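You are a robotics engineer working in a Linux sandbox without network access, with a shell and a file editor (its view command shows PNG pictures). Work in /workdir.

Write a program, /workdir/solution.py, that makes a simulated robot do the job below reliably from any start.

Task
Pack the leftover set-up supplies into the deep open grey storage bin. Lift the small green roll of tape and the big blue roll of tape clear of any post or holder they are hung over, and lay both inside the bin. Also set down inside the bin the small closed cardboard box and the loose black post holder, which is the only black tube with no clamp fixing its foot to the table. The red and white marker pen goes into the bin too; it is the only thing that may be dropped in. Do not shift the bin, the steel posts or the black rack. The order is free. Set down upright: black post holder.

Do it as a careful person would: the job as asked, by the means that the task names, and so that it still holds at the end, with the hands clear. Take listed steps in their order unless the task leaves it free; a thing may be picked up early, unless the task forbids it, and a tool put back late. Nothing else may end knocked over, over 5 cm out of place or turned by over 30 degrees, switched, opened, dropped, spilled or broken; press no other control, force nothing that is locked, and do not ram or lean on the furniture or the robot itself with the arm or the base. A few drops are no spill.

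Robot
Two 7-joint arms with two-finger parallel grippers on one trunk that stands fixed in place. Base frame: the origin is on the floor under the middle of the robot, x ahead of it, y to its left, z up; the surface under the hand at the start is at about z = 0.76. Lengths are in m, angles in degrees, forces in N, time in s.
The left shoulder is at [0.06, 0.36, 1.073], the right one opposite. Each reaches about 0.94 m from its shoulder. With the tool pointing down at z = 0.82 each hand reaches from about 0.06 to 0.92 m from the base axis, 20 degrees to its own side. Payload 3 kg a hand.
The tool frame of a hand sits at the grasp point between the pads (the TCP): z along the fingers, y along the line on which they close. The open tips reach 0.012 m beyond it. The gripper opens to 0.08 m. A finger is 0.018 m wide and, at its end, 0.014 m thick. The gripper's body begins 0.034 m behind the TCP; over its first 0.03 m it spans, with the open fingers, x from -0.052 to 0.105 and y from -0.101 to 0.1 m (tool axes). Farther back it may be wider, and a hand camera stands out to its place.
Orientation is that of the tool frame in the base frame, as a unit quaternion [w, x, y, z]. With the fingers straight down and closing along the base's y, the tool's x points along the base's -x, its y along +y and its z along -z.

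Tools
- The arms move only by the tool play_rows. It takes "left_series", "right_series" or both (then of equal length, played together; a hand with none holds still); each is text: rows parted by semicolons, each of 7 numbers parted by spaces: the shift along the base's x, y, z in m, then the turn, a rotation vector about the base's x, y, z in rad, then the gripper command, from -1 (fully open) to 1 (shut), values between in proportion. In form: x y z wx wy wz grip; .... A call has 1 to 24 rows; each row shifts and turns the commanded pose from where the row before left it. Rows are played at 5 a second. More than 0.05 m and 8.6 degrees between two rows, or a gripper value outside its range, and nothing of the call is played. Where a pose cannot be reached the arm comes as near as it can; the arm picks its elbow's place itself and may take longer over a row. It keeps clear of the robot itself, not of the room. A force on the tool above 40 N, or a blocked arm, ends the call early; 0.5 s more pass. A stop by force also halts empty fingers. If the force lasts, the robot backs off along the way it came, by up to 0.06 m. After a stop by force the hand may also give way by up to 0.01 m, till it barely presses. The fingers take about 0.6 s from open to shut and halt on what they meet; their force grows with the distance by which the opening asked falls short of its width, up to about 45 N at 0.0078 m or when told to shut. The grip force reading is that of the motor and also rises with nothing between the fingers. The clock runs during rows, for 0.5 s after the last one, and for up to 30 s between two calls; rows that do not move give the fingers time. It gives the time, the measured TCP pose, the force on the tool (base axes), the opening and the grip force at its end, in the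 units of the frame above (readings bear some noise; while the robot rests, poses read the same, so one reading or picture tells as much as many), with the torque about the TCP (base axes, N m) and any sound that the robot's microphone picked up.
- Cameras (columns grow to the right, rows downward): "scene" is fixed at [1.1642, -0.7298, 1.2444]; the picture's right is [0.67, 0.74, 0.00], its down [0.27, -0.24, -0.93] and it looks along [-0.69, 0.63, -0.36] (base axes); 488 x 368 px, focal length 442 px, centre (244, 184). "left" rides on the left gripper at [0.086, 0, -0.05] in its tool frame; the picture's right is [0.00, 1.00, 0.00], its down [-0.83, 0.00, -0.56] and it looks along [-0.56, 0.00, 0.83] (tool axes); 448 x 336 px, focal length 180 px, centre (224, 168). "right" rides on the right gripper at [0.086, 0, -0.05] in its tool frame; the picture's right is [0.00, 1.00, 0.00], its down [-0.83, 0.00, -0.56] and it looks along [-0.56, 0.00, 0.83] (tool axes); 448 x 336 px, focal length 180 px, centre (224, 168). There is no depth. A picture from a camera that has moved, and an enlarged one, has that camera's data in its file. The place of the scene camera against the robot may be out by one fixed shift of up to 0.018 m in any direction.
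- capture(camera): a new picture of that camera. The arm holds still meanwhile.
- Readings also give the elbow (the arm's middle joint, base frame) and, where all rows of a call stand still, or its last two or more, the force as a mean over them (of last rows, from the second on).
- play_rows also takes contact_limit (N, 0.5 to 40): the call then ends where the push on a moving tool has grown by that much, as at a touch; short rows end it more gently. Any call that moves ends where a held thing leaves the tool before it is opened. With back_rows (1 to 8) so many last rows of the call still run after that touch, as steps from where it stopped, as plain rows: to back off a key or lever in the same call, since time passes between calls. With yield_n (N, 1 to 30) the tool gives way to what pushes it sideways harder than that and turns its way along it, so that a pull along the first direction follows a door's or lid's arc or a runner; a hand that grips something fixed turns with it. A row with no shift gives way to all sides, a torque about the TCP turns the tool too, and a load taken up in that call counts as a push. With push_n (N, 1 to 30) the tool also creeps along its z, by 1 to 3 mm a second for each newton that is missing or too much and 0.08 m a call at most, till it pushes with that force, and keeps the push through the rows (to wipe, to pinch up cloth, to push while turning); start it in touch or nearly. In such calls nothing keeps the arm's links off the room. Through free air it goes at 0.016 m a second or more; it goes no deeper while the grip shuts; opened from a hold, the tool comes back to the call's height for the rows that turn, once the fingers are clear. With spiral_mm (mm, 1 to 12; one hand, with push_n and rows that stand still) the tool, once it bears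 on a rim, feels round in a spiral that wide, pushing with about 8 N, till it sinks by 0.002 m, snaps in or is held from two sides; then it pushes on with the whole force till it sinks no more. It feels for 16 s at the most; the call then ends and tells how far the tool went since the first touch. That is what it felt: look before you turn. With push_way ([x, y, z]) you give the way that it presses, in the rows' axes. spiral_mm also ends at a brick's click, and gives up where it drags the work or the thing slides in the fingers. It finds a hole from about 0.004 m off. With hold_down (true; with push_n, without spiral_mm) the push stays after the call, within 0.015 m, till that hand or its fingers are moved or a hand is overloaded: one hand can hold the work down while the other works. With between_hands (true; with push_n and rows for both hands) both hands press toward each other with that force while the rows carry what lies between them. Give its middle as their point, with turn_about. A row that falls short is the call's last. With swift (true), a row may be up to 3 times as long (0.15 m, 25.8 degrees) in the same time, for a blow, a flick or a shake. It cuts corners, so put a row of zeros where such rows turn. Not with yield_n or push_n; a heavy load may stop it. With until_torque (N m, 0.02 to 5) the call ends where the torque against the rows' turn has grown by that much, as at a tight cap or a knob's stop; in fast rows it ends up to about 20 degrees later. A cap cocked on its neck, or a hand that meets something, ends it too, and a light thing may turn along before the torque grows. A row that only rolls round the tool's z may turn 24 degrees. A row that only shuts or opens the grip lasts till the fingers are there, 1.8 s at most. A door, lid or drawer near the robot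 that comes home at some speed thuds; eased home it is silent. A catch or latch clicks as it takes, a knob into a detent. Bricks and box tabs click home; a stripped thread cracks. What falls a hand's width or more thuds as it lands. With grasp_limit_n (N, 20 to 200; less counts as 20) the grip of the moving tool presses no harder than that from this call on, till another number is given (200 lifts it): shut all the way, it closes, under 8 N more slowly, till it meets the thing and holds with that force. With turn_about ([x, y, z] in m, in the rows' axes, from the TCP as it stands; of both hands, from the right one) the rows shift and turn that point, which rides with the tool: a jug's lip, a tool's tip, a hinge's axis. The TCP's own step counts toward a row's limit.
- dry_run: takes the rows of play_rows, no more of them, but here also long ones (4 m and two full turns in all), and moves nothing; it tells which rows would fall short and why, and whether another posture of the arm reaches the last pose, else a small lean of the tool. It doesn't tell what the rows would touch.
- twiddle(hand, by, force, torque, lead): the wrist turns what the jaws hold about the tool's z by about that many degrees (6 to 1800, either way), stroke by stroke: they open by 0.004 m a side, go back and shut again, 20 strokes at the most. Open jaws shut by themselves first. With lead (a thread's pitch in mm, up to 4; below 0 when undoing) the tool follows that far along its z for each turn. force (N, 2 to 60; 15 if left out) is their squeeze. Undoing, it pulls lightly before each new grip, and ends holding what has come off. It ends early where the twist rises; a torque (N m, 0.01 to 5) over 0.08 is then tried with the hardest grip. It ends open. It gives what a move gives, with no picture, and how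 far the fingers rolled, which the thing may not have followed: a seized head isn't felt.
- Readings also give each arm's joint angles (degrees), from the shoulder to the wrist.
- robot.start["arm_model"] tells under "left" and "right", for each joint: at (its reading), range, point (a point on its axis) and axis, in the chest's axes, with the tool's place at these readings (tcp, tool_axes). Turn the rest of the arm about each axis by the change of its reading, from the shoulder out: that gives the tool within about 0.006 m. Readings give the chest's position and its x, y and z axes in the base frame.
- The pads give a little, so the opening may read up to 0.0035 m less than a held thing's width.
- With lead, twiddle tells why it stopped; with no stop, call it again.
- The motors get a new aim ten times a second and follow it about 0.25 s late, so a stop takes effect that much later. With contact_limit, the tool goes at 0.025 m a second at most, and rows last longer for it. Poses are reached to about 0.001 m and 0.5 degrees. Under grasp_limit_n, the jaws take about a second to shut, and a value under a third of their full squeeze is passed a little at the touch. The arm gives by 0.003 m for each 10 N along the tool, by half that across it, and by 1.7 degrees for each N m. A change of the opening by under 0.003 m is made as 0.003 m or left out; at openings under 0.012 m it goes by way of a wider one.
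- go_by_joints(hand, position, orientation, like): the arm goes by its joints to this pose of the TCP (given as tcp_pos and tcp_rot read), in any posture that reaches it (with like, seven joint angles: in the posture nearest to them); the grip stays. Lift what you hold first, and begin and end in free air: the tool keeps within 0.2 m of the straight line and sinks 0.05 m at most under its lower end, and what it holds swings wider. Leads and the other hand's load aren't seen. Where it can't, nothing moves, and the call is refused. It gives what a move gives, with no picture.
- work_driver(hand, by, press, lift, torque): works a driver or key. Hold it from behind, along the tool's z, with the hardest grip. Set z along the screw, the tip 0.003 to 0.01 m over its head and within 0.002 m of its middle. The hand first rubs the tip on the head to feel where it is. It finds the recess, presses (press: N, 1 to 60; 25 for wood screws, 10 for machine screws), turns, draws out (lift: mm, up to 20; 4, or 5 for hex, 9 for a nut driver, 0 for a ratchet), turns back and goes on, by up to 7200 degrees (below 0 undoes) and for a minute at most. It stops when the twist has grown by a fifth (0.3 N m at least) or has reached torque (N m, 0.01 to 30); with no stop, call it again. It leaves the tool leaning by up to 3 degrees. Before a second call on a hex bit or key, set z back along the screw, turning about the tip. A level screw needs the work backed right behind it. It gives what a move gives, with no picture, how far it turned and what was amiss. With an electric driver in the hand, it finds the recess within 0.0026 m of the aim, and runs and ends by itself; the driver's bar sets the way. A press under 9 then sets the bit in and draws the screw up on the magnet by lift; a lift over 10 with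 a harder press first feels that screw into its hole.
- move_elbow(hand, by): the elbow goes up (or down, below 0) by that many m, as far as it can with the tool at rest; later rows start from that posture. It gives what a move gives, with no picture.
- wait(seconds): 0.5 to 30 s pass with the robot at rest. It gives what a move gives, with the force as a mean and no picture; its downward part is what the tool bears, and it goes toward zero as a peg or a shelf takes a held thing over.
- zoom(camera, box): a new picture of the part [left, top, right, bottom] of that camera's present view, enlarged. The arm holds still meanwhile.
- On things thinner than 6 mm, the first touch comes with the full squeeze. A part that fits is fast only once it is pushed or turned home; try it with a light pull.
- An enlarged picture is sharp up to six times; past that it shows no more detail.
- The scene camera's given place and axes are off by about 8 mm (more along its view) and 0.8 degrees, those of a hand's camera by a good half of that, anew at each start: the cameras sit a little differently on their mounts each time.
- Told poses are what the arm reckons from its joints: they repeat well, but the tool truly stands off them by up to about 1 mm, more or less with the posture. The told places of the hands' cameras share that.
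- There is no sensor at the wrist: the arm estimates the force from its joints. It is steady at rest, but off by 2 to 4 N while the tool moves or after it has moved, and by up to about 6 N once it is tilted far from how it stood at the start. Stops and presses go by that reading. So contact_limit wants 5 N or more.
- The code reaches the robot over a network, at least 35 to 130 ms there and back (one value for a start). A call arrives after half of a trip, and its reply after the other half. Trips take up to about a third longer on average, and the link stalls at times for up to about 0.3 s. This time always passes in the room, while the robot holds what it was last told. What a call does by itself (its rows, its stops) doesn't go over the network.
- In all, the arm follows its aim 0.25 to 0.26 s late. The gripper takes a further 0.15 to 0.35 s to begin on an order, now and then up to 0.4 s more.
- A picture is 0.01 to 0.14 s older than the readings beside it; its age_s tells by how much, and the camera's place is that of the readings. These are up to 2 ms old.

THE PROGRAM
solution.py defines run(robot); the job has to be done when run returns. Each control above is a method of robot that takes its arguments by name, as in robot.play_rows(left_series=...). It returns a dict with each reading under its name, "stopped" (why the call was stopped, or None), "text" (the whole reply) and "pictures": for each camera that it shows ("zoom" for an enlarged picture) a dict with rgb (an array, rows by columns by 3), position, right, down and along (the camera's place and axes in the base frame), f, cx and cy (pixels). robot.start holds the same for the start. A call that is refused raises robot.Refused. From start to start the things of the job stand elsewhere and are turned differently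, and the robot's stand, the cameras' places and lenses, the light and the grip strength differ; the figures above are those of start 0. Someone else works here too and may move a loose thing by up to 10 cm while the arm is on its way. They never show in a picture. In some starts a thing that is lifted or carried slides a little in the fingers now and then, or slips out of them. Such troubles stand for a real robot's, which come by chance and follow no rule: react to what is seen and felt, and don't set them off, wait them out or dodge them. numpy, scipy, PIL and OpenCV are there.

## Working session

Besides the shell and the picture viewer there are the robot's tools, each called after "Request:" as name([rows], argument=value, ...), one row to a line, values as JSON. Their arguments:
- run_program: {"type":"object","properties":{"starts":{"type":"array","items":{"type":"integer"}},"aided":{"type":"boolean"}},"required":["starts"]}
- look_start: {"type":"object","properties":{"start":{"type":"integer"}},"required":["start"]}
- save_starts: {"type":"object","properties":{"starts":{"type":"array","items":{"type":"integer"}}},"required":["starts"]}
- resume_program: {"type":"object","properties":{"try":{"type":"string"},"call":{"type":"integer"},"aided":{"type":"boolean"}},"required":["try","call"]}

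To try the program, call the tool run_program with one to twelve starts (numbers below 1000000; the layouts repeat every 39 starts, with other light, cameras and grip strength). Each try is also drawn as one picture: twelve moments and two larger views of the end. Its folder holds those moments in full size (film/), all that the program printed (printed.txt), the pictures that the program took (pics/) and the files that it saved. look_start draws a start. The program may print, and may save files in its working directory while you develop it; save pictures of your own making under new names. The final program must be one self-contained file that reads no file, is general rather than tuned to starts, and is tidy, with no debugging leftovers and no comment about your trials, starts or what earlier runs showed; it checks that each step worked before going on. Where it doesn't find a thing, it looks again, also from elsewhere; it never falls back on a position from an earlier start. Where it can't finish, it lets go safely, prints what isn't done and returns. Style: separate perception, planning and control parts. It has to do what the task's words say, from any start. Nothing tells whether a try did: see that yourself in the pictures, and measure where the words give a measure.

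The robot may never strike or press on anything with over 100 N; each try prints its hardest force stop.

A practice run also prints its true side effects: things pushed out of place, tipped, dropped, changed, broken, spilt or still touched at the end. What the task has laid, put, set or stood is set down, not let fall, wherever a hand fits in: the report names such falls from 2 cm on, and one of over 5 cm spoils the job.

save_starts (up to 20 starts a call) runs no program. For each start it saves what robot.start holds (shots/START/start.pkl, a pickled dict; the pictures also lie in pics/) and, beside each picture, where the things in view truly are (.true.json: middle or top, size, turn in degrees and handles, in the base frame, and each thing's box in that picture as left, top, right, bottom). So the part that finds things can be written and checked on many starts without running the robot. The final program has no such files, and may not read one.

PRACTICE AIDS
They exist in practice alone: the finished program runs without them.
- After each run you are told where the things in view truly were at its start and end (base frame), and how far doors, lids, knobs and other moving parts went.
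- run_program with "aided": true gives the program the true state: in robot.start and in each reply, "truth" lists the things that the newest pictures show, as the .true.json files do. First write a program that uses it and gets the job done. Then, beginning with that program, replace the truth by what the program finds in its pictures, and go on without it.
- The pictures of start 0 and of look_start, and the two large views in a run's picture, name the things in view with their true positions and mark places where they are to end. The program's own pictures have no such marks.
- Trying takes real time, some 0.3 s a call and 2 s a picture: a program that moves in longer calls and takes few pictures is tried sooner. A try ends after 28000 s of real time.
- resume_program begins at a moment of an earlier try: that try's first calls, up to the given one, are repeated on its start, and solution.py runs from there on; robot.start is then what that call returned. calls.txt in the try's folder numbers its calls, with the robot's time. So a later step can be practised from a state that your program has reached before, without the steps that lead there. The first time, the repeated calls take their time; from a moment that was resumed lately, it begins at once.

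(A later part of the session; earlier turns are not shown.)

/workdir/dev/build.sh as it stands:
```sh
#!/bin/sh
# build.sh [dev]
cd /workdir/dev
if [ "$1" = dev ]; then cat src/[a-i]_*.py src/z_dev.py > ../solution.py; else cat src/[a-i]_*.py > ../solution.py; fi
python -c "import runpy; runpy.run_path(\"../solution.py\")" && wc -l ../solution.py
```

```bash
cd /workdir/dev; cat src/d_find.py src/z_dev.py z_drop.py; cat ed.py
```

```text
# ======================================================================================
# Perception: finding a thing and fitting its model to the pictures' edges
# ======================================================================================

def ramp(values, low, high):
    return np.clip((values - low) / (high - low), 0, 1)


def colour_maps(view):
    """For each kind of surface, how much each pixel looks like it."""
    red, green, blue = cv2.split(blur(view.log, 0.7))
    light = (red + green + blue) / 3
    rows, columns = np.indices(light.shape)
    bare = view.bare[cell_of(view.cast(vec(columns.ravel(), rows.ravel())))].reshape(light.shape)
    shade = (np.median(light[bare]) if bare.any() else np.percentile(light, 70)) - light
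    solid, black = 1.0 - bare, ramp(shade, 0.5, 0.9)
    reddish = ramp(np.minimum(red - green, red - blue + 0.25), 0.2, 0.45)
    maps = dict(solid=solid, black=black, red=reddish, white=(1 - reddish) * (1 - black),
                card=solid * (1 - ramp(shade, 0.9, 1.3)) * (1 - ramp(green - np.maximum(red, blue), 0.1, 0.2)),
                blue=solid * ramp(blue - red, 0.1, 0.35),
                green=ramp(np.minimum(green - red, 2 * green - red - blue), 0.08, 0.25))
    return {name: image.astype(np.float32) for name, image in maps.items()}


def edge_field(image, sigma, floor):
    """For each pixel, how clearly an edge runs there: cosine and sine of twice its normal's angle."""
    down, right = np.gradient(blur(image, sigma), axis=(0, 1))
    xx, xy, yy = (blur(dot(a, b), 0.7) for a, b in ((right, right), (right, down), (down, down)))
    return np.dstack([xx - yy, 2 * xy]) / (xx + yy + floor ** 2)[..., None]


def double_angle(normals):
    x, y = np.moveaxis(unit(normals), -1, 0)
    return vec(x * x - y * y, 2 * x * y)


class Finder:
    """Finds things in views that show one state of the room. covers are the shapes and poses that may
    hide them, and misgiving tells how much less a match counts at a pose."""

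    PAD = 40

    def __init__(self, views, covers=(), misgiving=lambda shape, pose: 0):
        self.views, self.covers, self.misgiving, self.planes = views, covers, misgiving, {}

    def plane(self, height, colour=None):
        """The views' mean edge field, or colour, on a level plane; a map of every second cell."""
        key = round(height, 3), colour
        if key not in self.planes:
            cells = CELLS[::2, ::2] if colour else CELLS
            total, weight = 0, 0.7 if len(self.views) > 2 else 0.01
            for view in self.views:
                pixels = view.project(vec(cells[..., 0], cells[..., 1], height))
                valid = (sample(view.unmasked, pixels) > 0.99) & (norm(cells - view.eye[:2]) < 1.5 * view.eye[2])
                valid = cv2.erode(valid.astype(np.float32), np.ones((3, 3)))[..., None]
                if colour:
                    image = sample(view.colours[colour], pixels)[..., None]
                else:
                    image = edge_field(sample(view.smooth, pixels), 0.7, 0.03)
                total, weight = total + image * valid, weight + valid
            image = total / weight
            self.planes[key] = [np.pad(c if colour else blur(c, 0.7)[::2, ::2], self.PAD) for c in np.moveaxis(image, -1, 0)]
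        return self.planes[key]

    def guesses(self, shape, lie, area, count):
        """Poses where the thing, seen from above in one of its rests, matches best."""
        resting, period = lie
        edges = move_edges(resting, shape.edges(resting, 10 * UP))
        edges = edges[(np.abs(edges[:, 1, 2]) < 0.3) & (edges[:, 0, 2] > 0.4 * edges[:, 0, 2].max())]
        rows, columns = np.nonzero(area[::2, ::2])
        top, left, height, width = rows.min(), columns.min(), np.ptp(rows) + 1, np.ptp(columns) + 1
        step = np.degrees(0.005 / norm(edges[:, 0, :2]).max())
        best, best_yaw = np.full((height, width), -9.0), np.zeros((height, width))
        for yaw in np.arange(0, period or 1, step):
            pose = frame(rotation=turned(yaw))
            turned_edges = move_edges(pose, edges)
            normals = double_angle(vec(turned_edges[:, 1, 0], -turned_edges[:, 1, 1]))
            terms = [(point, None, normal / len(edges)) for point, normal in zip(turned_edges[:, 0], normals)]
            terms += [(point, colour, [0.6 / len(points) / len(shape.paint)])
                      for colour, points in shape.paint for point in carry(pose @ resting, points)]
            score = np.zeros((height, width), np.float32)
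            for point, colour, weights in terms:
                row, column = np.rint(point[:2] / (2 * CELL)).astype(int) + (top, left) + self.PAD
                level = round(point[2] / 0.008) * 0.008 if colour else round(point[2] / 0.002) * 0.002
                for image, weight in zip(self.plane(level, colour), weights):
                    score += np.float32(weight) * image[row:row + height, column:column + width]
            best_yaw[score > best] = yaw
            best = np.maximum(best, score)
        peaks = (best == ndimage.maximum_filter(best, 7)) & area[::2, ::2][top:top + height, left:left + width]
        ranked = np.argwhere(peaks)[np.argsort(-best[peaks])[:count]]
        return [frame((*CELLS[2 * (i + top), 2 * (j + left)], 0), turned(best_yaw[i, j])) @ resting for i, j in ranked]

    def in_sight(self, view, points):
        seen = sample(view.unmasked, view.project(points)) > 0.99
        for shape, pose in self.covers:
            seen &= ~shape.hides(carry(inverse(pose), points), carry(inverse(pose), view.eye[None])[0])
        return seen

    def outlines(self, shape, pose):
        """Each view that shows the thing, with the edges that it shows and its pixels to the metre."""
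        for view in self.views:
            edges = shape.edges(pose, view.eye)
            seen = self.in_sight(view, carry(pose, edges[:, 0]))
            if seen.sum() > 0.15 * len(edges) and norm(pose[:2, 3] - view.eye[:2]) < 1.5 * max(view.eye[2], 0.1):
                yield view, edges[seen], view.focal / norm(pose[:3, 3] - view.eye)

    def match(self, shape, pose, variants=None, slack=0.0006, unseen=20):
        """How well the pictures show the thing at a pose, or at each of many variants of it.
        The more edge points are taken as unseen, the more it counts how much of the thing shows."""
        poses = pose if variants is None else variants
        total, count = np.zeros(poses.shape[:-2]), unseen
        for view, edges, scale in self.outlines(shape, pose):
            sigma = max(0.6, slack * scale)
            pixels = view.project(carry(poses, edges[:, 0]))
            along = view.project(carry(poses, edges[:, 0] + 0.001 * edges[:, 1])) - pixels
            fits = -dot(sample(view.edge_field(round(sigma, 1)), pixels), double_angle(along)).mean(-1)
            for colour, points in shape.paint:
                shown = self.in_sight(view, carry(pose, points))
                if view.focal / scale < 0.16 and colour in ("card", "white"):
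                    colour = "solid"  # so close, it lies in the hand's shadow
                if shown.any():
                    alike = sample(view.colours[colour], view.project(carry(poses, points[shown])))
                    fits += 0.6 / len(shape.paint) * alike.mean(-1)
            total, count = total + fits * len(edges), count + len(edges)
        return total / count

    def fit(self, shape, pose, freedom, reach=0.005):
        """Move the model onto the edges in the pictures. Each row of freedom is a shift and
        a turn about the thing's origin that it may make, as large as is to be expected."""
        moved = np.zeros(len(freedom))
        for span in (reach, 0.6 * reach, 0.002, 0.001):
            parts = [self.crossings(*outline, pose, freedom, span) for outline in self.outlines(shape, pose)]
            if not parts:
                break
            offsets, strengths, slopes = map(np.vstack, zip(*parts))
            step = np.zeros(len(freedom))
            for width in np.repeat([0.5, 0.35, 0.25], 3):
                weights = strengths * np.exp(-0.5 * ((offsets - (slopes @ step)[:, None]) / width) ** 2)
                target = dot(weights, offsets) / (weights.sum(1) + 1e-9)
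                trust = slopes.T * weights.sum(1) / (weights.sum(1) + 0.3)
                step = np.linalg.solve(trust @ slopes + np.eye(len(step)), trust @ target - moved)
            moved += step
            pose = nudged(pose, step @ freedom)
        return pose

    @staticmethod
    def crossings(view, edges, scale, pose, freedom, span):
        """Picture edges across each model edge: their offsets and strengths, and how the model's
        edge moves with each freedom; offsets are in units of the span that was searched."""
        span = max(span * scale, 2.0)
        pixels = view.project(carry(pose, edges[:, 0]))
        along = unit(view.project(carry(pose, edges[:, 0] + 0.001 * edges[:, 1])) - pixels)
        across = along[:, ::-1] * (1, -1)
        offsets = np.linspace(-1, 1, 41)
        lines = pixels[:, None] + span * offsets[:, None] * across[:, None]
        image, half = blur(view.log, max(0.6, span / 12)), max(0.6, span / 12) * across[:, None]
        beside = lines + np.linspace(-0.002, 0.002, 5)[:, None, None, None] * scale * along[:, None]
        contrast = norm((sample(image, beside + half) - sample(image, beside - half)).mean(0))
        peaks = (contrast == ndimage.maximum_filter1d(contrast, 7, axis=1)) & (np.abs(offsets) < 1)
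        strengths = peaks * contrast ** 2 / (contrast ** 2 + 0.08 ** 2)
        slopes = dot(view.project(carry(nudged(pose, 0.01 * freedom), edges[:, 0])) - pixels, across).T
        return np.broadcast_to(offsets, strengths.shape), strengths, slopes / 0.01 / span

    def best_fit(self, shape, guesses, freedom, reach=0.005):
        poses = [self.fit(shape, pose, freedom, reach) for pose in guesses]
        return clearest(*[Sighting(pose, float(self.match(shape, pose)) - self.misgiving(shape, pose)) for pose in poses])

    def search(self, shape, area, rests):
        """The best pose within an area."""
        return self.best_fit(shape, [pose for lie in rests for pose in self.guesses(shape, lie, area, 3)], ON_TOP)

    def hunt(self, shape, pose, freedom):
        """The best pose close to an expected one, within about twice each freedom."""
        scatter = np.random.default_rng(0).normal(size=(1500, len(freedom))) @ freedom
        variants = nudged(pose, scatter)
        guesses = [pose]
        for guess in variants[np.argsort(-self.match(shape, pose, variants, 0.0025))[:4]]:
            close = nudged(guess, 0.25 * scatter[:300])
            guesses.append(close[np.argmax(self.match(shape, guess, close, 0.0012))])
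        return self.best_fit(shape, guesses, freedom, 0.003)

    def spin(self, pose, freedom):
        """The best pose of the holder with its knob anywhere round it and, if it has fallen, its foot at either end."""
        def merit(guess):
            return self.match(HOLDER, guess, slack=0.001, unseen=50 * len(self.views)) - self.misgiving(HOLDER, guess)

        ways = (pose, pose @ frame(rotation=turned(0, 180)))[:1 + (pose[2, 2] < 0.8)]
        guesses = [max(self.fit(HOLDER, way, freedom) @ frame(rotation=turned(np.arange(0, 360, 12))), key=merit) for way in ways]
        return self.best_fit(HOLDER, guesses, freedom, 0.003)


@dataclass
class Sighting:
    pose: np.ndarray = None
    match: float = -np.inf


def clearest(*sightings):
    return max((Sighting(), *sightings), key=lambda found: found.match)


def preferred(plain, other):
    """The plainer of two sightings, unless the other one matches clearly better."""
    return other if other.match > plain.match + 0.07 else plain


ON_TOP = np.diag([0.01, 0.01, 0, 0, 0, 0.2])[[0, 1, 5]]
LOOSE = np.diag([0.006, 0.006, 0.005, 0.12, 0.12, 0.12])


# ---- dev logging ----
import pickle as _pk, time as _tm, traceback as _tb, builtins as _bi
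_NAMES={'parts bin':BIN,'masking tape':BLUE,'insulating tape':GREEN,'short screw box':BOX,'tall post holder':HOLDER,'marker pen':MARKER}
_LOG=[]; _TRUE={}; _LINES=[]; _VIEWS=[]; _NOW=[0,0]
def _say(*a):
    _LINES.append('[%3d %3.0fs %3.0fc] '%(_NOW[1],_NOW[0],_tm.process_time())+' '.join(str(x) for x in a))
def print(*a):
    _say('PRINT',*a); _bi.print(*a)
class _Spy:
    def __init__(s,r): s.r=r; s.start=r.start; s.Refused=r.Refused
    def __getattr__(s,n):
        def call(**k):
            _NOW[1]+=1
            try: o=getattr(s.r,n)(**k)
            except s.Refused as e: _say('REFUSED',n,e); raise
            _NOW[0]=o.get('time_s',_NOW[0])
            for t in o.get('truth') or []:
                if 'centre' in t and t['name'] in _NAMES: _TRUE[_NAMES[t['name']].name]=t
            if o.get('stopped'): _say('STOP',n,o['stopped'][:110],o.get('left_force' if 'left_series' in k or k.get('hand')=='left' else 'right_force'))
            for w in ('leant','thud','sound'):
                if w in o.get('text',''): i=o['text'].index(w); _say('TEXT',o['text'][max(0,i-20):i+60].replace('\n',' '),o.get('right_joint angles'))
            return o
        return call
def _r(x,n=1): return np.round(np.asarray(x,float),n).tolist()
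def _err(shape,pose):
    t=_TRUE.get(shape.name)
    if t is None: return ''
    c=carry(pose,np.array([[0.0055,0,0] if shape is HOLDER else [0,0,0.0625] if shape is BIN else [0,0,0]]))[0]+TABLE
    y=wrap(heading(pose[:3,2 if shape is MARKER else 0])-t['yaw']-90*(shape is HOLDER),180 if shape is BOX else 360)
    return 'err %s %s tilt %.0f/%s'%(_r((c-t['centre'])*1000),'' if shape in(BLUE,GREEN) else 'yaw %.1f'%y,90-slant(pose[:3,2]) if shape is MARKER else slant(pose[:3,2]),t['tilt'])
def _wrap(owner,name,after):
    f=owner[name] if isinstance(owner,dict) else getattr(owner,name)
    def g(*a,**k):
        o=f(*a,**k); after(o,*a,**k); return o
    owner.__setitem__(name,g) if isinstance(owner,dict) else setattr(owner,name,g)
def _view(v,arm,reply=None):
    v.n=len(_VIEWS); _VIEWS.append(dict(hand=arm.hand,rgb=v.rgb.astype(np.uint8),told=v.told,f=v.focal,c=v.centre,tool=v.tool,gap=v.gap,truth=dict(_TRUE),call=_NOW[1]))
_wrap(Arm,'view',_view)
def _ev(kind,shape,views,**k): _LOG.append(dict(kind=kind,shape=shape.name,views=[v.n for v in views],poses={s.name:p for s,p in _JOB[0].scene.poses.items()},**k))
_wrap(Finder,'search',lambda o,f,s,*a:_say('   search',s.name,'%.2f'%o.match,_r(o.pose[:3,3],3),_err(s,o.pose)))
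_wrap(Scene,'seek',lambda o,sc,s,views,around:(_say('   SEEK',s.name,[v.n for v in views],'%.2f'%o.match,_r(o.pose[:3,3],3),_err(s,o.pose)),_ev('seek',s,views,found=o.pose,match=o.match,around=around)))
_wrap(Scene,'confirm',lambda o,sc,s,views:(_say('   confirm',s.name,[v.n for v in views],'%.2f'%o.match,_err(s,o.pose)),_ev('confirm',s,views,found=o.pose,match=o.match)))
_M=[0,0]
_wrap(Finder,'hunt',lambda o,*a:_M.__setitem__(slice(0,2),[o.match,_M[0]]))
_wrap(Scene,'settle',lambda o,sc,s,views,*a:(_say('SETTLED',s.name,[v.n for v in views],'%.2f'%_M[0],_r((inverse(sc.poses[BIN])@sc.poses[s])[:3,3],3),_err(s,sc.poses[s]),'doubts',[d.name for d in sc.doubts]),_ev('settled',s,views)))
_G=globals()
def _ih(o,s,v,held):
    if o is None: _say('   in_hand',s.name,v.n,'NONE %.2f/%.2f'%(_M[1],_M[0]),'gap',v.gap)
    else: _say('   in_hand',s.name,v.n,'%.2f/%.2f'%(_M[1],_M[0]),'moved',_r((o-held)[:3,3]*1000),_r(np.degrees(twist_to(o,held)[3:]),0),'gap',v.gap,_err(s,v.tool@o))
    _ev('in_hand',s,[v],held=held,found=o,match=_M[0])
_wrap(_G,'in_hand',_ih)
_wrap(Planner,'pick',lambda o,p,s:(_say('PICK',s.name,o.hand,'%.1f'%o.cost,'cramped' if o.cramped else '',*(() if o.hand is None else (_r(o.tool[:3,3],3),_r(angles_of(o.tool),0)))),_ev('pick',s,[],clutter=p.scene.clutter.heights().astype(np.float16))))
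_wrap(Planner,'turn',lambda o,p,s:_say('TURN',s.name,o.hand,'%.1f'%o.cost,o.cramped,*(() if o.hand is None else (_r(o.tool[:3,3],3),_r(angles_of(o.tool),0)))))
_wrap(Planner,'drag',lambda o,p,s:_say('DRAG',s.name,o.hand,'%.1f'%o.cost,*(() if o.hand is None else (_r(o.tool[:3,3],3),_r(angles_of(o.tool),0),_r(o.shift,3)))))
_sd=Job.set_down
def _set_down(job,load,choose,lying=False):
    def ch(*P):
        o=choose(*P); B=inverse(job.scene.poses[BIN])
        _say('PLACE'+' lying'*lying+' table'*isinstance(choose,partial),load.shape.name,'%.1f'%o.cost,*(() if o.tool is None else ('tool',_r((B@o.tool)[:3,3],3),_r(angles_of(B@o.tool),0),'rest',_r((B@o.rest)[:3,3],3),'fall %.0f'%(1000*(o.tool@load.held-o.rest)[2,3]))))
        _ev('place',load.shape,[],held=load.held,tool=load.arm.pose,gap=load.arm.gap,hand=load.arm.hand,place=o.tool)
        return o
    return _sd(job,load,ch,lying)
Job.set_down=_set_down
def _feel(o,arm,goal,*a):
    if not o: _say('   TOUCH off',_r((arm.pose-goal)[:3,3]*1000),'F',arm.reading[arm.hand+'_force'],'gap',arm.gap)
_wrap(Arm,'feel',_feel)
_wrap(Arm,'shut',lambda o,arm,f:_say('   shut',arm.gap,arm.reading[arm.hand+'_gripper_force']))
_JOB=[]
def run(robot):
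    _JOB.append(Job(_Spy(robot)))
    try: _JOB[0].run()
    except Exception: _say(_tb.format_exc()); _bi.print('CRASH',_tb.format_exc()[-400:])
    _say('end')
    open('log.txt','w').write('\n'.join(_LINES)+'\n')
    _pk.dump(dict(views=_VIEWS,events=_LOG,mount={h:a.mounting for h,a in _JOB[0].arms.items()},start={k:v for k,v in robot.start.items() if k not in('pictures','truth')}),open('log.pkl','wb'))


# ---- forced drops (dev) ----
import zlib as _zl
_PLAN=[]; _ACT=[None]
def _new(o,l,arm,s,p):
    _ACT[0]=l
    while _PLAN and SUPPLIES.index(_PLAN[0][0])<SUPPLIES.index(s): _PLAN.pop(0)
_wrap(Load,'__init__',_new)
_play=Arm.play; _hop=Arm.hop
def _due(arm,phase):
    return _PLAN and _ACT[0] is not None and _ACT[0].arm is arm and arm.opening==0 and _PLAN[0][:2]==(_ACT[0].shape,phase)
def _drop(arm,steps,frac):
    k=int(frac*len(steps)); gap=arm.gap
    if k: _play(arm,steps[:k])
    _say('FORCED DROP',_PLAN[0][0].name,_PLAN[0][1],'at',_r(_ACT[0].pose[:3,3],3),'bin',_r((inverse(_JOB[0].scene.poses[BIN])@_ACT[0].pose)[:2,3],3)); _PLAN.pop(0)
    arm.opening=min(gap+0.012,OPEN); _play(arm,np.r_[steps[k:k+1],np.zeros((2,6))]); _play(arm,np.array([[0,0,max(0,min(.05,.15-arm.pose[2,3])),0,0,0]])); arm.opening=0; _play(arm,np.zeros((4,6)))
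    arm.reading=dict(arm.reading,stopped='forced: the held thing left the tool'); return False
def _p(arm,steps,**o):
    dz=steps[:,2].sum()
    for phase,ok in (('lift',dz>.06 and o),('rise',dz>.035 and not o),('down',dz<-.05 and o)):
        if ok and _due(arm,phase): return _drop(arm,steps,_PLAN[0][2])
    return _play(arm,steps,**o)
def _h(arm,goal,joints):
    if _due(arm,'travel'):
        d=norm((goal-arm.pose)[:2,3]); left=_PLAN[0][2]
        if d>left: return _drop(arm,arm.steps_to(goal,0.02),left/d)
        _PLAN[0]=(*_PLAN[0][:2],left-d)
    return _hop(arm,goal,joints)
Arm.play=_p; Arm.hop=_h
_run=run
def run(robot):
    rng=np.random.default_rng(_zl.crc32(robot.start['pictures']['scene']['rgb'].tobytes()))
    for shape,phases in DROPS:
        ph=phases[rng.integers(len(phases))]
        _PLAN.append((shape,ph,rng.uniform(.02,.15 if shape is BOX or shape is BLUE else .32) if ph=='travel' else rng.uniform(0,.8) if ph=='down' else rng.uniform(.1,1)))
    if ONLY:
        pack=Job.pack; Job.pack=lambda job,s:s in ONLY and pack(job,s)
    _run(robot)
def sub(f,a,b,n=1):
    s=open(f).read(); assert s.count(a)>=1,(f,a); open(f,'w').write(s.replace(a,b,n))
def between(f,a,b,new):
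    s=open(f).read(); i=s.index(a); j=s.index(b,i); open(f,'w').write(s[:i]+new+s[j:])
A='src/a_geo.py'; B='src/b_shapes.py'; C='src/c_view.py'; D='src/d_find.py'; E='src/e_scene.py'; F='src/f_kin.py'; G='src/g_plan.py'; H='src/h_arm.py'; I='src/i_job.py'; Z='src/z_dev.py'
```

```bash
cd /workdir/dev; cat src/a_geo.py src/b_shapes.py
```

```text
"""Packs two rolls of tape, a post holder, a box and a marker pen into a storage bin.

Parts: geometry and models, perception, planning, control.
Poses are 4x4 matrices in the base frame, with heights counted from the table top.
Lengths are in metres and angles in degrees.
"""
from contextlib import contextmanager
from dataclasses import dataclass, field
from functools import cache, cached_property, partial

import cv2
import numpy as np
from scipy import ndimage
from scipy.optimize import least_squares
from scipy.spatial.transform import Rotation

TABLE = np.array([0.0, 0.0, 0.76])
UP = np.array([0.0, 0.0, 1.0])
SIDE = {"left": 1, "right": -1}
STEEP = 30


# ======================================================================================
# Geometry
# ======================================================================================

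def frame(position=(0, 0, 0), rotation=np.eye(3)):
    """Pose, or stack of poses, from positions and rotation matrices."""
    position = np.asarray(position, float)
    pose = np.zeros(np.broadcast_shapes(position.shape[:-1], rotation.shape[:-2]) + (4, 4))
    pose[..., :3, :3], pose[..., :3, 3], pose[..., 3, 3] = rotation, position, 1
    return pose


def vec(*parts):
    return np.stack(np.broadcast_arrays(*parts), -1).astype(float)


def grid(*axes):
    """Every combination of the given values, one flat array for each axis."""
    return [a.ravel() for a in np.meshgrid(*axes, indexing="ij")]


def turned(yaw=0, about_x=0, about_y=0):
    return Rotation.from_euler("ZXY", vec(yaw, about_x, about_y), degrees=True).as_matrix()


def aim(yaw, tilt=0, roll=0):
    """Tool rotation: fingers down, tilt raising the camera, roll raising the +y finger."""
    return turned(yaw, roll, np.add(tilt, 180))


def angles_of(pose):
    """Yaw, tilt and roll of a tool pose, as aim() takes them."""
    x, y, z = np.moveaxis(pose[..., :3, :3], -1, 0)
    return vec(wrap(heading(y) - 90), heading(vec(-z[..., 2], x[..., 2])), 90 - angle(y, UP))


def nearly_upright(pose):
    """The same tool pose with a steep tilt or roll cut down."""
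    yaw, tilt, roll = np.moveaxis(angles_of(pose), -1, 0)
    return frame(pose[..., :3, 3], aim(yaw, tilt.clip(-STEEP, STEEP), roll.clip(-STEEP, STEEP)))


def carry(pose, points):
    """Points given in a pose's own axes, in the axes that the pose is given in."""
    return points @ np.swapaxes(pose[..., :3, :3], -1, -2) + pose[..., None, :3, 3]


def shifted(pose, by):
    return frame(pose[..., :3, 3] + by, pose[..., :3, :3])


def at_height(pose, height):
    return shifted(pose, UP * (height - pose[..., 2:3, 3]))


def nudged(pose, twist):
    """A pose shifted by the first three numbers and turned about its origin by a rotation vector."""
    return frame(pose[:3, 3] + twist[..., :3], Rotation.from_rotvec(twist[..., 3:]).as_matrix() @ pose[:3, :3])


def twist_to(goal, pose):
    """The six numbers by which a pose has to be nudged to come to a goal."""
    return np.r_[goal[:3, 3] - pose[:3, 3], Rotation.from_matrix(goal[:3, :3] @ pose[:3, :3].T).as_rotvec()]


def apart(first, second):
    """How far two poses of a thing differ: the larger shift of two points on its z axis."""
    return norm(carry(first - second, vec(0, 0, [-0.04, 0.04]))).max()


def inverse(pose):
    return np.linalg.inv(pose)


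def wrap(value, period=360):
    return (value + period / 2) % period - period / 2


def norm(vectors):
    return np.linalg.norm(vectors, axis=-1)


def dot(first, second):
    return np.sum(first * second, -1)


def unit(vectors):
    return vectors / (norm(vectors)[..., None] + 1e-12)


def angle(first, second):
    return np.degrees(np.arccos(np.clip(dot(first, second), -1, 1)))


def slant(axis):
    """Angle between an axis and the vertical."""
    return angle(np.abs(axis), UP)


def heading(axis):
    return np.degrees(np.arctan2(axis[..., 1], axis[..., 0]))


# ======================================================================================
# Models of the things
# ======================================================================================

def polyline(*corners, step=0.005):
    """Points along straight edges, each as position and direction."""
    corners = np.array(corners, float)
    pieces = []
    for first, last in zip(corners, corners[1:]):
        count = int(norm(last - first) / step) + 1
        points = first + (np.arange(count)[:, None] + 0.5) / count * (last - first)
        pieces.append(np.stack([points, np.broadcast_to(unit(last - first), points.shape)], 1))
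    return np.vstack(pieces)


def circle(radius, height, step=0.004):
    around = np.linspace(0, 2 * np.pi, int(2 * np.pi * radius / step) + 6, endpoint=False)
    cosine, sine = np.cos(around), np.sin(around)
    return np.stack([vec(radius * cosine, radius * sine, height), vec(-sine, cosine, 0)], 1)


def move_edges(pose, edges):
    return np.stack([carry(pose, edges[:, 0]), edges[:, 1] @ pose[:3, :3].T], 1)


class Block:
    def __init__(self, x, y, z):
        self.low, self.high = np.array([x, y, z], float).T

    def contains(self, points, grow=0.0):
        return ((points >= self.low - grow) & (points <= self.high + grow)).all(-1)

    def corners(self):
        return vec(*grid(*zip(self.low, self.high)))

    def edges(self, eye):
        corners = self.corners()
        return np.vstack([polyline(corners[i], corners[i | bit]) for i in range(8) for bit in (1, 2, 4) if not i & bit])


class Tube:
    """A rod or tube along the z axis of its pose; rings are further circles on its ends."""

    def __init__(self, radius, ends, bore=0.0, rings=(), pose=np.eye(4)):
        self.radius, self.ends, self.bore, self.pose = radius, ends, bore, pose
        self.radii = [r for r in (radius, bore, *rings) if r]

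    def contains(self, points, grow=0.0):
        local = (points - self.pose[:3, 3]) @ self.pose[:3, :3]
        radial, along = norm(local[..., :2]), local[..., 2]
        solid = (radial <= self.radius + grow) & (along >= self.ends[0] - grow) & (along <= self.ends[1] + grow)
        return solid & (radial >= self.bore - grow) if self.bore else solid

    def corners(self):
        return carry(self.pose, np.vstack([circle(self.radius, end)[:, 0] for end in self.ends]))

    def edges(self, eye):
        eye = (eye - self.pose[:3, 3]) @ self.pose[:3, :3]
        edges = [circle(radius, end) for radius in self.radii for end in self.ends]
        if norm(eye[:2]) > self.radius:
            grazing = np.arctan2(eye[1], eye[0]) + np.array([-1, 1]) * np.arccos(self.radius / norm(eye[:2]))
            edges += [polyline(*vec(self.radius * np.cos(a), self.radius * np.sin(a), self.ends), step=0.004)
                      for a in grazing]
        return move_edges(self.pose, np.vstack(edges))


@dataclass(eq=False)
class Shape:
    """A rigid thing. paint: points of it that show a colour; rests: its poses on a level top,
    each with the yaw after which it looks the same; lines: its edges, if not those of its parts;
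    bevel: how far inside its sides its edges show."""
    name: str
    parts: list
    paint: list = field(default_factory=list)
    rests: list = field(default_factory=list)
    lines: np.ndarray = None
    bevel: float = 0.0

    def contains(self, points, grow=0.0):
        return np.any([part.contains(points, grow) for part in self.parts], 0)

    @cached_property
    def corners(self):
        return np.vstack([part.corners() for part in self.parts])

    @cached_property
    def skin(self):
        """Points about 2 mm apart all over the surface."""
        points = []
        for part in self.parts:
            low, high = part.corners().min(0), part.corners().max(0)
            box = vec(*grid(*[np.linspace(a, b, int((b - a) / 0.002) + 2) for a, b in zip(low, high)]))
            points += [box[part.contains(box, 3e-4) & ~part.contains(box, -0.0015)], part.corners()]
        return np.vstack(points)

    @cached_property
    def probes(self):
        """Fewer points, dense only along the edges."""
        return np.vstack([self.skin[::11], self.corners, *[part.edges(UP)[:, 0] for part in self.parts]])

    def level(self, pose, lying=False):
        """The smallest turn that brings the thing from this pose to the attitude in which it is packed,
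        or else onto its side."""
        axes = pose[:3, :3].T
        if lying or self is MARKER:
            top = unit(UP - axes[2] * axes[2, 2])
        else:
            top = axes[np.argmax(np.abs(axes[:, 2]))] if self is BOX else axes[2]
            top = top if self is HOLDER or top[2] > 0 else -top
        return Rotation.from_rotvec(unit(np.cross(top, UP)) * np.arccos(min(top[2], 1))).as_matrix()

    def hides(self, points, eye):
        """Which of these points it covers from an eye, both given in its own axes."""
        steps = np.r_[np.arange(0.001, 0.04, 0.001), np.arange(0.04, 0.2, 0.002)]
        return self.contains(points[:, None] + unit(eye - points)[:, None] * steps[:, None], -2e-4).any(1)

    def edges(self, pose, eye):
        """The edges that show from an eye, in the thing's own axes."""
        eye = (eye - pose[:3, 3]) @ pose[:3, :3]
        edges = np.vstack([part.edges(eye) for part in self.parts]) if self.lines is None else self.lines
        edges = edges[np.abs(dot(edges[:, 1], unit(eye - edges[:, 0]))) < 0.95]
        edges = edges[~self.hides(edges[:, 0], eye)]
        edges[:, 0, :2] *= 1 - self.bevel / self.corners[:, :2].max(0)
        return edges


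def rest(height, period, about_x=0, about_y=0, spin=0):
    return frame((0, 0, height), turned(0, about_x, about_y) @ turned(spin)), period


def tape(name, colour, radius, bore, core, width):
    face = circle((radius + core) / 2, 0, step=0.012)[:, 0]
    return Shape(name, [Tube(radius, (-width / 2, width / 2), bore, [core])],
                 [(colour, face + UP * width / 2)], [rest(width / 2, 0)])


def bin_shape():
    """The origin is under the middle; x runs across it, and y from the low front wall to the back."""
    half, long, high, sill = 0.075, 0.1175, 0.125, 0.069
    parts = [Block((-0.069, 0.069), (-0.11, 0.11), (0, BIN_FLOOR)),
             Block((-half, half), (0.112, long), (0, high)), Block((-half, half), (-long, -0.112), (0, sill))]
    lines = [polyline((-half, -long, high), (-half, long, high), (half, long, high), (half, -long, high)),
             polyline((-0.072, -0.112, high), (-0.072, 0.11, high)), polyline((0.072, -0.112, high), (0.072, 0.11, high)),
             polyline((-0.062, -long, sill), (0.062, -long, sill))]
    for x, y, z in ((0.069, 0.11, BIN_FLOOR), (0.072, 0.1135, 0)):
        lines.append(polyline((-x, -y, z), (-x, y, z), (x, y, z), (x, -y, z), (-x, -y, z), step=0.01))
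    for side in (-1, 1):
        parts += [Block(sorted((side * 0.0712, side * half)), (-long, long), (0.04, high)),
                  Block(sorted((side * 0.0695, side * 0.0725)), (-0.113, 0.113), (0, 0.04)),
                  Block(sorted((side * 0.063, side * half)), (-long, -0.112), (sill, high))]
        lines += [polyline((side * 0.072, end * 0.1135, 0), (side * half, end * long, high), step=0.01) for end in (-1, 1)]
    floor = vec(*grid([-0.055, 0, 0.055], np.linspace(-0.095, 0.095, 5), BIN_FLOOR))
    return Shape("bin", parts, [("solid", floor)], [rest(0, 360)], np.vstack(lines))


BIN_FLOOR = 0.004
BIN = bin_shape()
BLUE = tape("blue tape", "blue", 0.056, 0.038, 0.041, 0.025)
GREEN = tape("green tape", "green", 0.031, 0.0165, 0.019, 0.019)
GREEN.rests.append(rest(0.024, 360, about_x=20))
BOX = Shape("box", [Block((-0.0425, 0.0425), (-0.03, 0.03), (-0.025, 0.025))],
            [("card", vec(*grid([-0.034, 0, 0.034], [-0.022, 0, 0.022], [0.025])))],
            [rest(0.025, 180), rest(0.03, 180, about_x=90), rest(0.0425, 180, about_y=90)], bevel=0.0012)
KNOB = Tube(0.007, (0.018, 0.026), pose=frame((0, 0, 0.024), turned(about_y=90)))
HOLDER = Shape("post holder", [Tube(0.012, (-0.029, 0.035), 0.0063), Tube(0.0152, (-0.035, -0.029)), KNOB],
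               [("black", np.vstack([vec([0.021, 0.023], 0, 0.024),
                                     *[circle(0.007, z, 0.02)[::2, 0] for z in (0, 0.017, 0.035)]]))],
               [rest(0.035, 360), rest(0.014, 360, 0, 93, 100), rest(0.014, 360, 0, 93, -100),
                rest(0.021, 360, 0, 79), rest(0.031, 360, 0, 57), rest(0.029, 360, 0, 118)])
MARKER = Shape("marker pen",
               [Tube(0.0083, (-0.0675, -0.06)), Tube(0.0083, (-0.06, 0.02)), Tube(0.0088, (0.02, 0.0675))],
               [("red", vec(0, 0, np.r_[-0.064, np.linspace(0.028, 0.062, 5)])),
                ("white", vec(0, 0, np.linspace(-0.052, 0.012, 6)))],
               [rest(0.0088, 360, about_y=90)])


POST = Shape("post", [Tube(0.007, (0, 0.088))])


def prism(first, second):
    """Points on the solid between two sets of 2 x 2 corners: dense on its edges, sparse on its faces."""
    corners = np.array([first, second], float).reshape(2, 2, 2, 3)
    last = np.array([int(norm(np.diff(corners, axis=axis)).max() / 0.004) + 1 for axis in range(3)])
    index = np.indices(last + 1).reshape(3, -1).T
    ends = (index == 0) | (index == last)
    keep = (ends.sum(1) >= 2) | (ends.any(1) & (ends | (index % 2 == 0) & (index.sum(1, keepdims=True) % 4 < 2)).all(1))
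    return vec(*[ndimage.map_coordinates(corners[..., k], (index[keep] / last).T, order=1) for k in range(3)])


def slab(x, y, z):
    return vec(*grid(x, y, z))


@cache
def hand_points(gap):
    """Points on the hand in its tool axes: fingers, body, camera with its bracket, and wrist."""
    near, waist = gap / 2, slab([-0.024, 0.024], [-0.102, 0.102], -0.044)
    knuckle = slab([-0.0105, 0.0105], [near, near + 0.026], -0.024)
    finger = np.vstack([prism(slab([-0.009, 0.009], [near, near + 0.014], 0.012), knuckle), knuckle - 0.01 * UP])
    camera_x, camera_z = [0.097, 0.1105, 0.078, 0.091], [-0.0495, -0.0685, -0.063, -0.082]
    return np.vstack([
        finger, finger * (1, -1, 1),
        prism(slab([-0.021, 0.021], [-0.096, 0.096], -0.034), waist),
        prism(waist, slab([-0.033, 0.033], [-0.102, 0.102], -0.11)),
        prism(slab([-0.052, -0.03], [-0.017, 0.017], -0.046), slab([-0.052, -0.03], [-0.017, 0.017], -0.084)),
        prism(slab([-0.04, 0.04], [-0.09, 0], -0.1), slab([-0.04, 0.04], [-0.09, 0], -0.14))[::2],
        prism(vec(camera_x, -0.013, camera_z), vec(camera_x, 0.013, camera_z)),
        *[np.linspace((0.03, y, -0.0895), (0.083, y, -0.068), 30) for y in (-0.005, 0.005)],
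        *[circle(0.045 if z > -0.18 else 0.06, z, 0.007)[:, 0] for z in np.arange(-0.1, -0.27, -0.015)]])
```

```bash
cd /workdir/dev; cat src/c_view.py; cat lib.py sumr.py m5.py
```

```text
# ======================================================================================
# Perception: pictures, the table and what stands on it
# ======================================================================================

CELL = 0.002
CORNER = np.array([0.2, -0.85])
CELLS = np.stack(np.meshgrid(np.arange(440), np.arange(850), indexing="ij"), -1) * CELL + CORNER
HOLE_PITCH = 0.025


def cell_of(points):
    """Index into a map of the table for each point."""
    index = np.rint((points[..., :2] - CORNER) / CELL).astype(int)
    return index[..., 0].clip(0, CELLS.shape[0] - 1), index[..., 1].clip(0, CELLS.shape[1] - 1)


def disc(radius, cell=CELL):
    reach = np.arange(-round(radius / cell), round(radius / cell) + 1)
    return np.uint8(np.hypot(reach[:, None], reach) < reach[-1] + 0.3)


def blur(image, sigma):
    return cv2.GaussianBlur(image, (0, 0), sigma)


def sample(image, pixels):
    """Bilinear lookup at (column, row) positions of any shape; zero outside the image."""
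    flat = pixels.reshape(-1, 2).astype(np.float32)
    padded = np.resize(flat, (len(flat) // 1024 + 1, 1024, 2))
    values = cv2.remap(image, padded, None, cv2.INTER_LINEAR)
    return values.reshape(-1, *image.shape[2:])[:len(flat)].reshape(pixels.shape[:-1] + image.shape[2:])


class View:
    """A hand camera's picture, with the pose and opening of the hand that took it."""

    def __init__(self, picture, tool, gap):
        axes = np.stack([picture[key] for key in ("right", "down", "along")], 1)
        self.told = self.camera = frame(picture["position"] - TABLE, Rotation.from_matrix(axes).as_matrix())
        self.focal, self.centre = picture["f"], np.array([picture["cx"], picture["cy"]]) - 0.5
        self.rgb, self.tool, self.gap = np.asarray(picture["rgb"], np.float32), tool, gap
        self.log, self.fields = np.log(self.rgb + 12), {}

    def mount(self, error):
        """Correct the camera's pose by a shift and a turn in its own axes."""
        self.camera = self.told @ frame(error[:3], Rotation.from_rotvec(error[3:6]).as_matrix())
        return self

    @property
    def eye(self):
        return self.camera[:3, 3]

    def project(self, points):
        local = (points - self.eye) @ self.camera[:3, :3]
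        return local[..., :2] * (self.focal / np.maximum(local[..., 2:], 1e-3)) + self.centre

    def cast(self, pixels, height=0.0):
        """Where the rays through these pixels meet a level plane."""
        rays = vec(*((pixels - self.centre) / self.focal).T, 1) @ self.camera[:3, :3].T
        return self.eye + rays * ((height - self.eye[2]) / rays[..., 2:])

    @cached_property
    def unmasked(self):
        """One wherever the picture is not covered by the hand itself."""
        mask = np.ones(self.rgb.shape[:2], np.float32)
        near = self.gap / 2
        parts = [grid([-.022, .022], [-.2, .2], [-.033, -.06])]
        for sign in (-1, 1):
            pad = grid([-.0115, .0115], sign * np.array([near - .001, near + .016]), [.0135, -.012])
            link = np.hstack([grid([-.012, .012], sign * np.array([near + .006, near + .018]), [-.002]),
                              grid([-.013, .013], sign * np.array([near + .014, near + .036]), [-.034])])
            parts += [pad, link]
        for corners in parts:
            outline = self.project(carry(self.tool, vec(*corners))).clip(-9999, 9999)
            cv2.fillConvexPoly(mask, cv2.convexHull(outline.astype(np.int32)), 0)
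        return mask

    @cached_property
    def colours(self):
        return colour_maps(self)

    def edge_field(self, sigma):
        if sigma not in self.fields:
            self.fields[sigma] = edge_field(self.log, sigma, 0.025 / sigma)
        return self.fields[sigma]

    @cached_property
    def smooth(self):
        return blur(self.log, max(0.3, 0.4 * self.focal * CELL / self.eye[2]))

    def from_above(self):
        """The picture laid onto the table plane, and where it is valid."""
        pixels = self.project(vec(*np.moveaxis(CELLS, -1, 0), 0))
        valid = (sample(self.unmasked, pixels) > 0.99) & (norm(CELLS - self.eye[:2]) < 1.5 * self.eye[2])
        return sample(self.smooth, pixels), valid

    @cached_property
    def holes(self):
        """Pixels of the table's screw holes: dark dots with an even surround."""
        image, valid = self.from_above()
        grey = image.mean(2)
        dots, smooth = blur(grey, 2.5) - blur(grey, 0.9), blur(grey, 0.8)
        peaks = (dots == cv2.dilate(dots, disc(0.008))) & (dots > 0.035)
        i, j = np.nonzero(peaks & ndimage.binary_erosion(valid, iterations=7))
        around = np.radians(np.arange(0, 360, 22.5))
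        ring = sample(smooth, vec(j[:, None] + 5 * np.cos(around), i[:, None] + 5 * np.sin(around)))
        keep = (ring.std(1) < 0.09) & (ring.min(1) > smooth[i, j] + 0.05)
        i, j = i[keep], j[keep]
        offsets = [(low - high) / (2 * (low + high - 2 * dots[i, j]) - 1e-9)
                   for low, high in ((dots[i - 1, j], dots[i + 1, j]), (dots[i, j - 1], dots[i, j + 1]))]
        return self.project(vec(*(CELLS[i, j] + CELL * vec(*offsets)).T, 0))

    @cached_property
    def table_holes(self):
        """Places of the holes that lie on the lattice and have neighbours on it."""
        holes = self.cast(self.holes)
        holes = holes[norm(wrap(holes[:, :2] - lattice_phase(holes), HOLE_PITCH)) < 0.004]
        return holes[(np.abs(norm(holes[:, None] - holes) - 0.03) < 0.009).sum(1) >= 2]

    @cached_property
    def bare(self):
        """Map of where the picture shows bare table: like the surround of a hole close by."""
        image, valid = self.from_above()
        if len(self.table_holes) < 5:
            return np.zeros(valid.shape, bool)
        others = np.ones(valid.shape, bool)
        others[cell_of(self.table_holes)] = False
        distance, nearest = ndimage.distance_transform_edt(others, sampling=CELL, return_indices=True)
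        colour = cv2.medianBlur(image, 5)
        surround = cv2.medianBlur((image * 40).astype(np.uint8), 9)[tuple(nearest)] / 40
        alike = np.abs(colour - surround).max(2) < 0.2
        return valid & (distance < 0.021) & (alike | (distance < 0.007))

    def shadow(self, things):
        """Map of the table that these things, given as shapes and poses, cover in the picture."""
        covered = np.zeros(CELLS.shape[:2], np.uint8)
        for shape, pose in things:
            corners = carry(pose, shape.corners)
            drop = np.maximum(self.eye[2] - corners[:, 2:], 0.01)
            spots = (self.eye + (corners - self.eye) * self.eye[2] / drop)[:, :2]
            cv2.fillConvexPoly(covered, cv2.convexHull(np.int32((spots - CORNER)[:, ::-1] / CELL + 0.5)), 1)
        return covered


def lattice_waves(points):
    return np.exp(2j * np.pi * points[..., :2] / HOLE_PITCH)


def lattice_phase(points):
    return np.angle(lattice_waves(points).sum(-2)) * HOLE_PITCH / (2 * np.pi)


def calibrate(views):
    """A camera's mounting error: the one that lays the holes of all views onto one lattice."""
    views = [view for view in views if len(view.holes) > 20]
    spread = np.repeat([0.006, 0.01], 3)

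    def holes(error):
        return [view.mount(error).cast(view.holes) for view in views]

    def misfit(error, shared):
        spots = [np.vstack(holes(error))] if shared else holes(error)
        apart = [wrap(spot[:, :2] - lattice_phase(spot), HOLE_PITCH).ravel() / 0.001 for spot in spots]
        return np.r_[np.concatenate(apart), 2 * error / spread]

    def agreement(error):
        return np.abs(lattice_waves(np.vstack(holes(error))).mean(0)).mean() - 0.005 * np.sum((error / spread) ** 2)

    def refine(error, shared):
        return least_squares(misfit, error, args=(shared,), loss="soft_l1", x_scale=spread, max_nfev=30).x

    if not views:
        return np.zeros(6)
    error = refine(np.zeros(6), False)
    steps = np.arange(-0.015, 0.016, 0.003)
    error = refine(max(error + vec(*grid(steps, steps, 0, 0, 0, 0)), key=agreement), True)
    for view in views:
        view.mount(error)
    return error


def table_edge(views):
    """How far ahead the table begins: at its first row of holes."""
    ahead = np.sort(np.concatenate([view.table_holes[:, 0] for view in views]))
    return ahead[5] if len(ahead) > 50 else CORNER[0]


class Clutter:
    """Everything else on the table. Space is free along each sight line to bare table, and
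    where nothing but a known thing was ever seen through it."""

    FREE, SEEN, STRANGE = 1, 2, 4
    LEVELS = np.arange(0, 0.2, 0.005)

    def __init__(self):
        self.marks = np.zeros((len(self.LEVELS), *CELLS.shape[:2]), np.uint8)
        self.edge, self.known = CORNER[0], None

    def add(self, view, things):
        valid, shadow = view.from_above()[1], view.shadow(things)
        strange = valid & ~view.bare & (cv2.dilate(shadow, disc(0.008)) == 0)
        marks = np.uint8(self.FREE * (view.bare & (shadow == 0)) + self.SEEN * valid + self.STRANGE * strange)
        for layer, level in zip(self.marks, self.LEVELS[self.LEVELS < view.eye[2] - 0.02]):
            scale = view.eye[2] / (view.eye[2] - level)
            row, column = (view.eye[:2] - CORNER) / CELL * (1 - scale)
            layer |= cv2.warpAffine(marks, np.array([[scale, 0, column], [0, scale, row]]),
                                    marks.shape[::-1], flags=cv2.INTER_NEAREST | cv2.WARP_INVERSE_MAP)
        self.known = None

    def heights(self):
        """Upper bound on the height of what stands on each cell."""
        if self.known is None:
            self.known = np.zeros(CELLS.shape[:2], np.float32)
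            standing = np.uint8(CELLS[..., 0] > self.edge + 0.02)
            on_table = standing.copy()
            for layer, level in zip(self.marks, self.LEVELS):
                solid = np.uint8((layer == 0) | (layer == self.SEEN + self.STRANGE)) & on_table
                standing = cv2.morphologyEx(solid & cv2.dilate(standing, disc(0.002)), cv2.MORPH_OPEN, disc(0.002))
                self.known[standing > 0] = level + self.LEVELS[1]
        return self.known
import sys,pickle,glob,time,os
sys.path.insert(0,'/workdir/dev')
for f in sorted(glob.glob('/workdir/dev/src/[a-i]_*.py')): exec(compile(open(f).read(),f,'exec'))
from mont import mont
def survey(d,cal=True):
    L,T=pickle.load(open(d+'/log.pkl','rb')); V={h:[View(p,t,g) for hh,p,g,t in L if hh==h] for h in SIDE}
    if cal:
        cf=d+'/cal.pkl'
        if not os.path.exists(cf): pickle.dump({h:calibrate(V[h]) for h in V},open(cf,'wb'))
        c=pickle.load(open(cf,'rb'))
        for h in V:
            for v in V[h]: v.mount(c[h])
    return V,T
SURV=[d for d in sorted(glob.glob('/workdir/runs/01[13]_*')) if os.path.exists(d+'/log.pkl')]
NAMES={'parts bin':BIN,'masking tape':BLUE,'insulating tape':GREEN,'short screw box':BOX,'tall post holder':HOLDER,'marker pen':MARKER}
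def tpose(n,t):
    c=np.array(t['centre'])-TABLE; y=t['yaw']; s=NAMES[n]
    if s is BIN: return frame((*c[:2],0),turned(y))
    if s is HOLDER: return frame(c-turned(y+90)@[0.0055,0,0],turned(y+90))
    if s is MARKER: return frame(c,turned(y,0,90))
    if s is GREEN: return frame(c,turned(0,-t['tilt']))
    return frame(c,turned(y))
AREA=(CELLS[...,0]>0.38)&(CELLS[...,0]<0.92)&(abs(CELLS[...,1])<0.68)
def perr(s,p,tp):
    d=(p-tp)[:3,3]*1000; ax=2 if s in(MARKER,GREEN,BLUE) else 0
    a=wrap(heading(p[:3,ax])-heading(tp[:3,ax]),180 if s is BOX else 360) if s not in(GREEN,BLUE) else np.degrees(np.arccos(min(1,abs(p[:3,2]@tp[:3,2]))))
    return np.r_[d,a]
def draw(v,items,sc=1.0,gam=0.7):
    im=cv2.resize((255*(v.rgb/255)**gam).astype(np.uint8),None,fx=sc,fy=sc,interpolation=cv2.INTER_CUBIC)
    for k,(s,p) in enumerate(items):
        for u in v.project(carry(p,s.edges(p,v.eye)[:,0])):
            if abs(u).max()<3000: cv2.circle(im,tuple(np.int32((u+.5)*sc)),0 if sc<1.3 else 1,[(255,255,0),(255,0,255),(0,255,0),(255,0,0),(0,255,255),(255,128,0)][k%6],-1)
    return im

def hmap(H,x0=0.3,x1=1.0,y0=-0.75,y1=0.75,top=0.2):
    i0,j0=cell_of(np.array([x0,y0])); i1,j1=cell_of(np.array([x1,y1]))
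    im=cv2.applyColorMap(np.uint8(np.clip(H[i0:i1,j0:j1]/top,0,1)*255),cv2.COLORMAP_TURBO)[...,::-1].copy(); im[H[i0:i1,j0:j1]==0]=0
    return im[::-1,::-1].copy()
SH={s.name:s for s in (*NAMES.values(),POST)}
class Run:
    def __init__(s,d):
        d=d if d.startswith('/') else glob.glob('/workdir/runs/'+d)[-1]
        s.d=d; s.L=pickle.load(open(d+'/log.pkl','rb')); s.ev=s.L['events']; s.K={h:Kinematics(s.L['start'],h) for h in SIDE}
    def view(s,n):
        v=s.L['views'][n]; t=v['told']
        V=View(dict(rgb=v['rgb'],position=t[:3,3]+TABLE,right=t[:3,0],down=t[:3,1],along=t[:3,2],f=v['f'],cx=v['c'][0]+.5,cy=v['c'][1]+.5),v['tool'],v['gap']).mount(s.L['mount'][v['hand']]); V.n=n; V.truth=v['truth']; return V
    def events(s,kind,shape=None): return [e for e in s.ev if e['kind']==kind and shape in(None,SH[e['shape']])]
    def scene(s,e):
        S=Scene(); S.poses={SH[k]:p for k,p in e['poses'].items()}
        c=[x for x in s.ev[:[id(x) for x in s.ev].index(id(e))+1] if 'clutter' in x]
        S.clutter.known=c[-1]['clutter'].astype(np.float32) if c else np.zeros(CELLS.shape[:2],np.float32); return S
def crop(v,items,c,half,sc=3):
    im=draw(v,items,sc); x,y=np.int32((v.project(c[None])[0]+.5)*sc); h=int(half*sc); im=np.pad(im,((h,h),(h,h),(0,0))); x,y=np.clip(x,0,im.shape[1]-2*h),np.clip(y,0,im.shape[0]-2*h); return im[y:y+2*h,x:x+2*h]
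import sys,glob,re
for d in sorted(glob.glob('/workdir/runs/%s_*'%sys.argv[1]),key=lambda d:int(d.split('start')[-1])%39):
    try: L=open(d+'/log.txt').read().splitlines()
    except OSError: print(d,'no log'); continue
    n=int(d.split('start')[-1]); print('==',n,'layout',n%39,L[-1])
    for l in L:
        m=re.search(r'moved \[(.*?)\] \[(.*?)\]',l)
        big=m and (max(abs(float(x)) for x in m[1].split(','))>3.5 or max(abs(float(x)) for x in m[2].split(','))>6 and 'tape' not in l)
        fall=re.search(r'PLACE (?!marker).* fall (\d+)',l)
        if re.search('FORCED|PICK post|PLACE lying|PLACE table|PRINT|STOP|TEXT|SEEK|DRAG|TURN|NONE|REFUSED|Trace|Error|TOUCH|PLACE.* inf|PICK.*None',l) and not re.search(r'TOUCH off \[-?[01]\.\d, -?[01]\.\d, [0-4]\.\d\]',l) or big or fall and int(fall[1])>29 or re.search(r"SETTLED.*doubts \[.+\]",l): print('  ',l[:170])
from lib import *
ims=[]
for d in sum([sorted(glob.glob('/workdir/runs/%s*'%a)) for a in sys.argv[1:]],[]):
    R=Run(d); e=R.events('settled')[-1]; B=e['poses']['bin']
    v=min([R.view(n) for n in e['views']],key=lambda v:norm((v.eye-B[:3,3])[:2]))
    im=crop(v,[],B[:3,3]+0.03*UP,95,1.7).copy(); cv2.putText(im,d.split('start')[-1],(4,16),0,.6,(255,255,0),2); ims.append(im)
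while len(ims)%4: ims.append(ims[0]*0)
cv2.imwrite('v/m.png',np.vstack([np.hstack(ims[i:i+4]) for i in range(0,len(ims),4)])[...,::-1])
```

```bash
cd /workdir/dev; ./build.sh; cp -r src src_v6; cat q12.py; ls /workdir/runs | sed 's/_start.*//' | sort | uniq -c | tr '\n' ';'; ls /workdir/shots | wc -l; df -h /workdir | tail -1
```

```text
1824 ../solution.py
from lib import *
import json
R=Run('025_start170')
def layout(s):
    d={}
    for f in glob.glob(f'/workdir/shots/{s}/pics/*.true.json'):
        T=json.load(open(f)); T=T if isinstance(T,list) else T.get('things',T)
        d.update({t['name']:t for t in T if 'centre' in t and t['name'] in NAMES})
    return {NAMES[n]:tpose(n,t) for n,t in d.items()}
if __name__=='__main__':
  for s in map(int,sys.argv[1:]):
    S=Scene(); S.poses=layout(s); S.clutter.known=np.zeros(CELLS.shape[:2],np.float32)
    if len(S.poses)<6: print(s,'missing',[x.name for x in SUPPLIES if x not in S.poses]); continue
    S.poses[POST]=post_of(S.poses[GREEN]); S.clutter.edge=S.poses[BLUE][0,3]-.16
    for K in R.K.values(): K.place_pillar(S.clutter.edge,S.poses[POST])
    P=Planner(S,R.K); out=[]
    for shape in SUPPLIES:
        for k in range(4):
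            pk=P.pick(shape)
            if pk.hand is None or pk.cramped and shape is BOX and k==0:
                d=P.drag(shape) if shape is BOX else Drag()
                if d.hand is None: out.append(shape.name[:5]+' NONE!!'); break
                S.poses[shape]=shifted(S.poses[shape],d.shift); out.append('drag %.0f'%d.cost); continue
            pl=P.in_bin(pk.hand,shape,S.poses[shape],pk.tool,pk.width)
            if pl.cost<=REGRIP_COST:
                out.append('%s %s %.0f/%.0f f%.0f'%(shape.name[:5],pk.hand[0],pk.cost,pl.cost,1000*(pl.tool@inverse(pk.tool)@S.poses[shape]-pl.rest)[2,3])); S.poses[shape]=pl.rest; break
            pl=P.on_table(pk.hand,shape,S.poses[shape],pk.tool,pk.width)
            if pl.cost>REGRIP_COST: out.append(shape.name[:5]+' NO TABLE!!'); break
            S.poses[shape]=pl.rest; out.append('regrip')
        else: out.append('LOOP!!')
    print(s,' | '.join(out),flush=True)
      1 003;      1 004;      1 005;      1 006;      1 007;      2 008;      1 009;      1 010;     12 011;      1 012;     12 013;      2 014;      3 015;      1 016;     12 017;      2 018;      2 019;      8 020;      1 021;      8 022;      6 023;      6 024;     12 025;      1 026;     12 027;      8 028;39
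/dev/vda        252G  6.0G   76G   8% /
```

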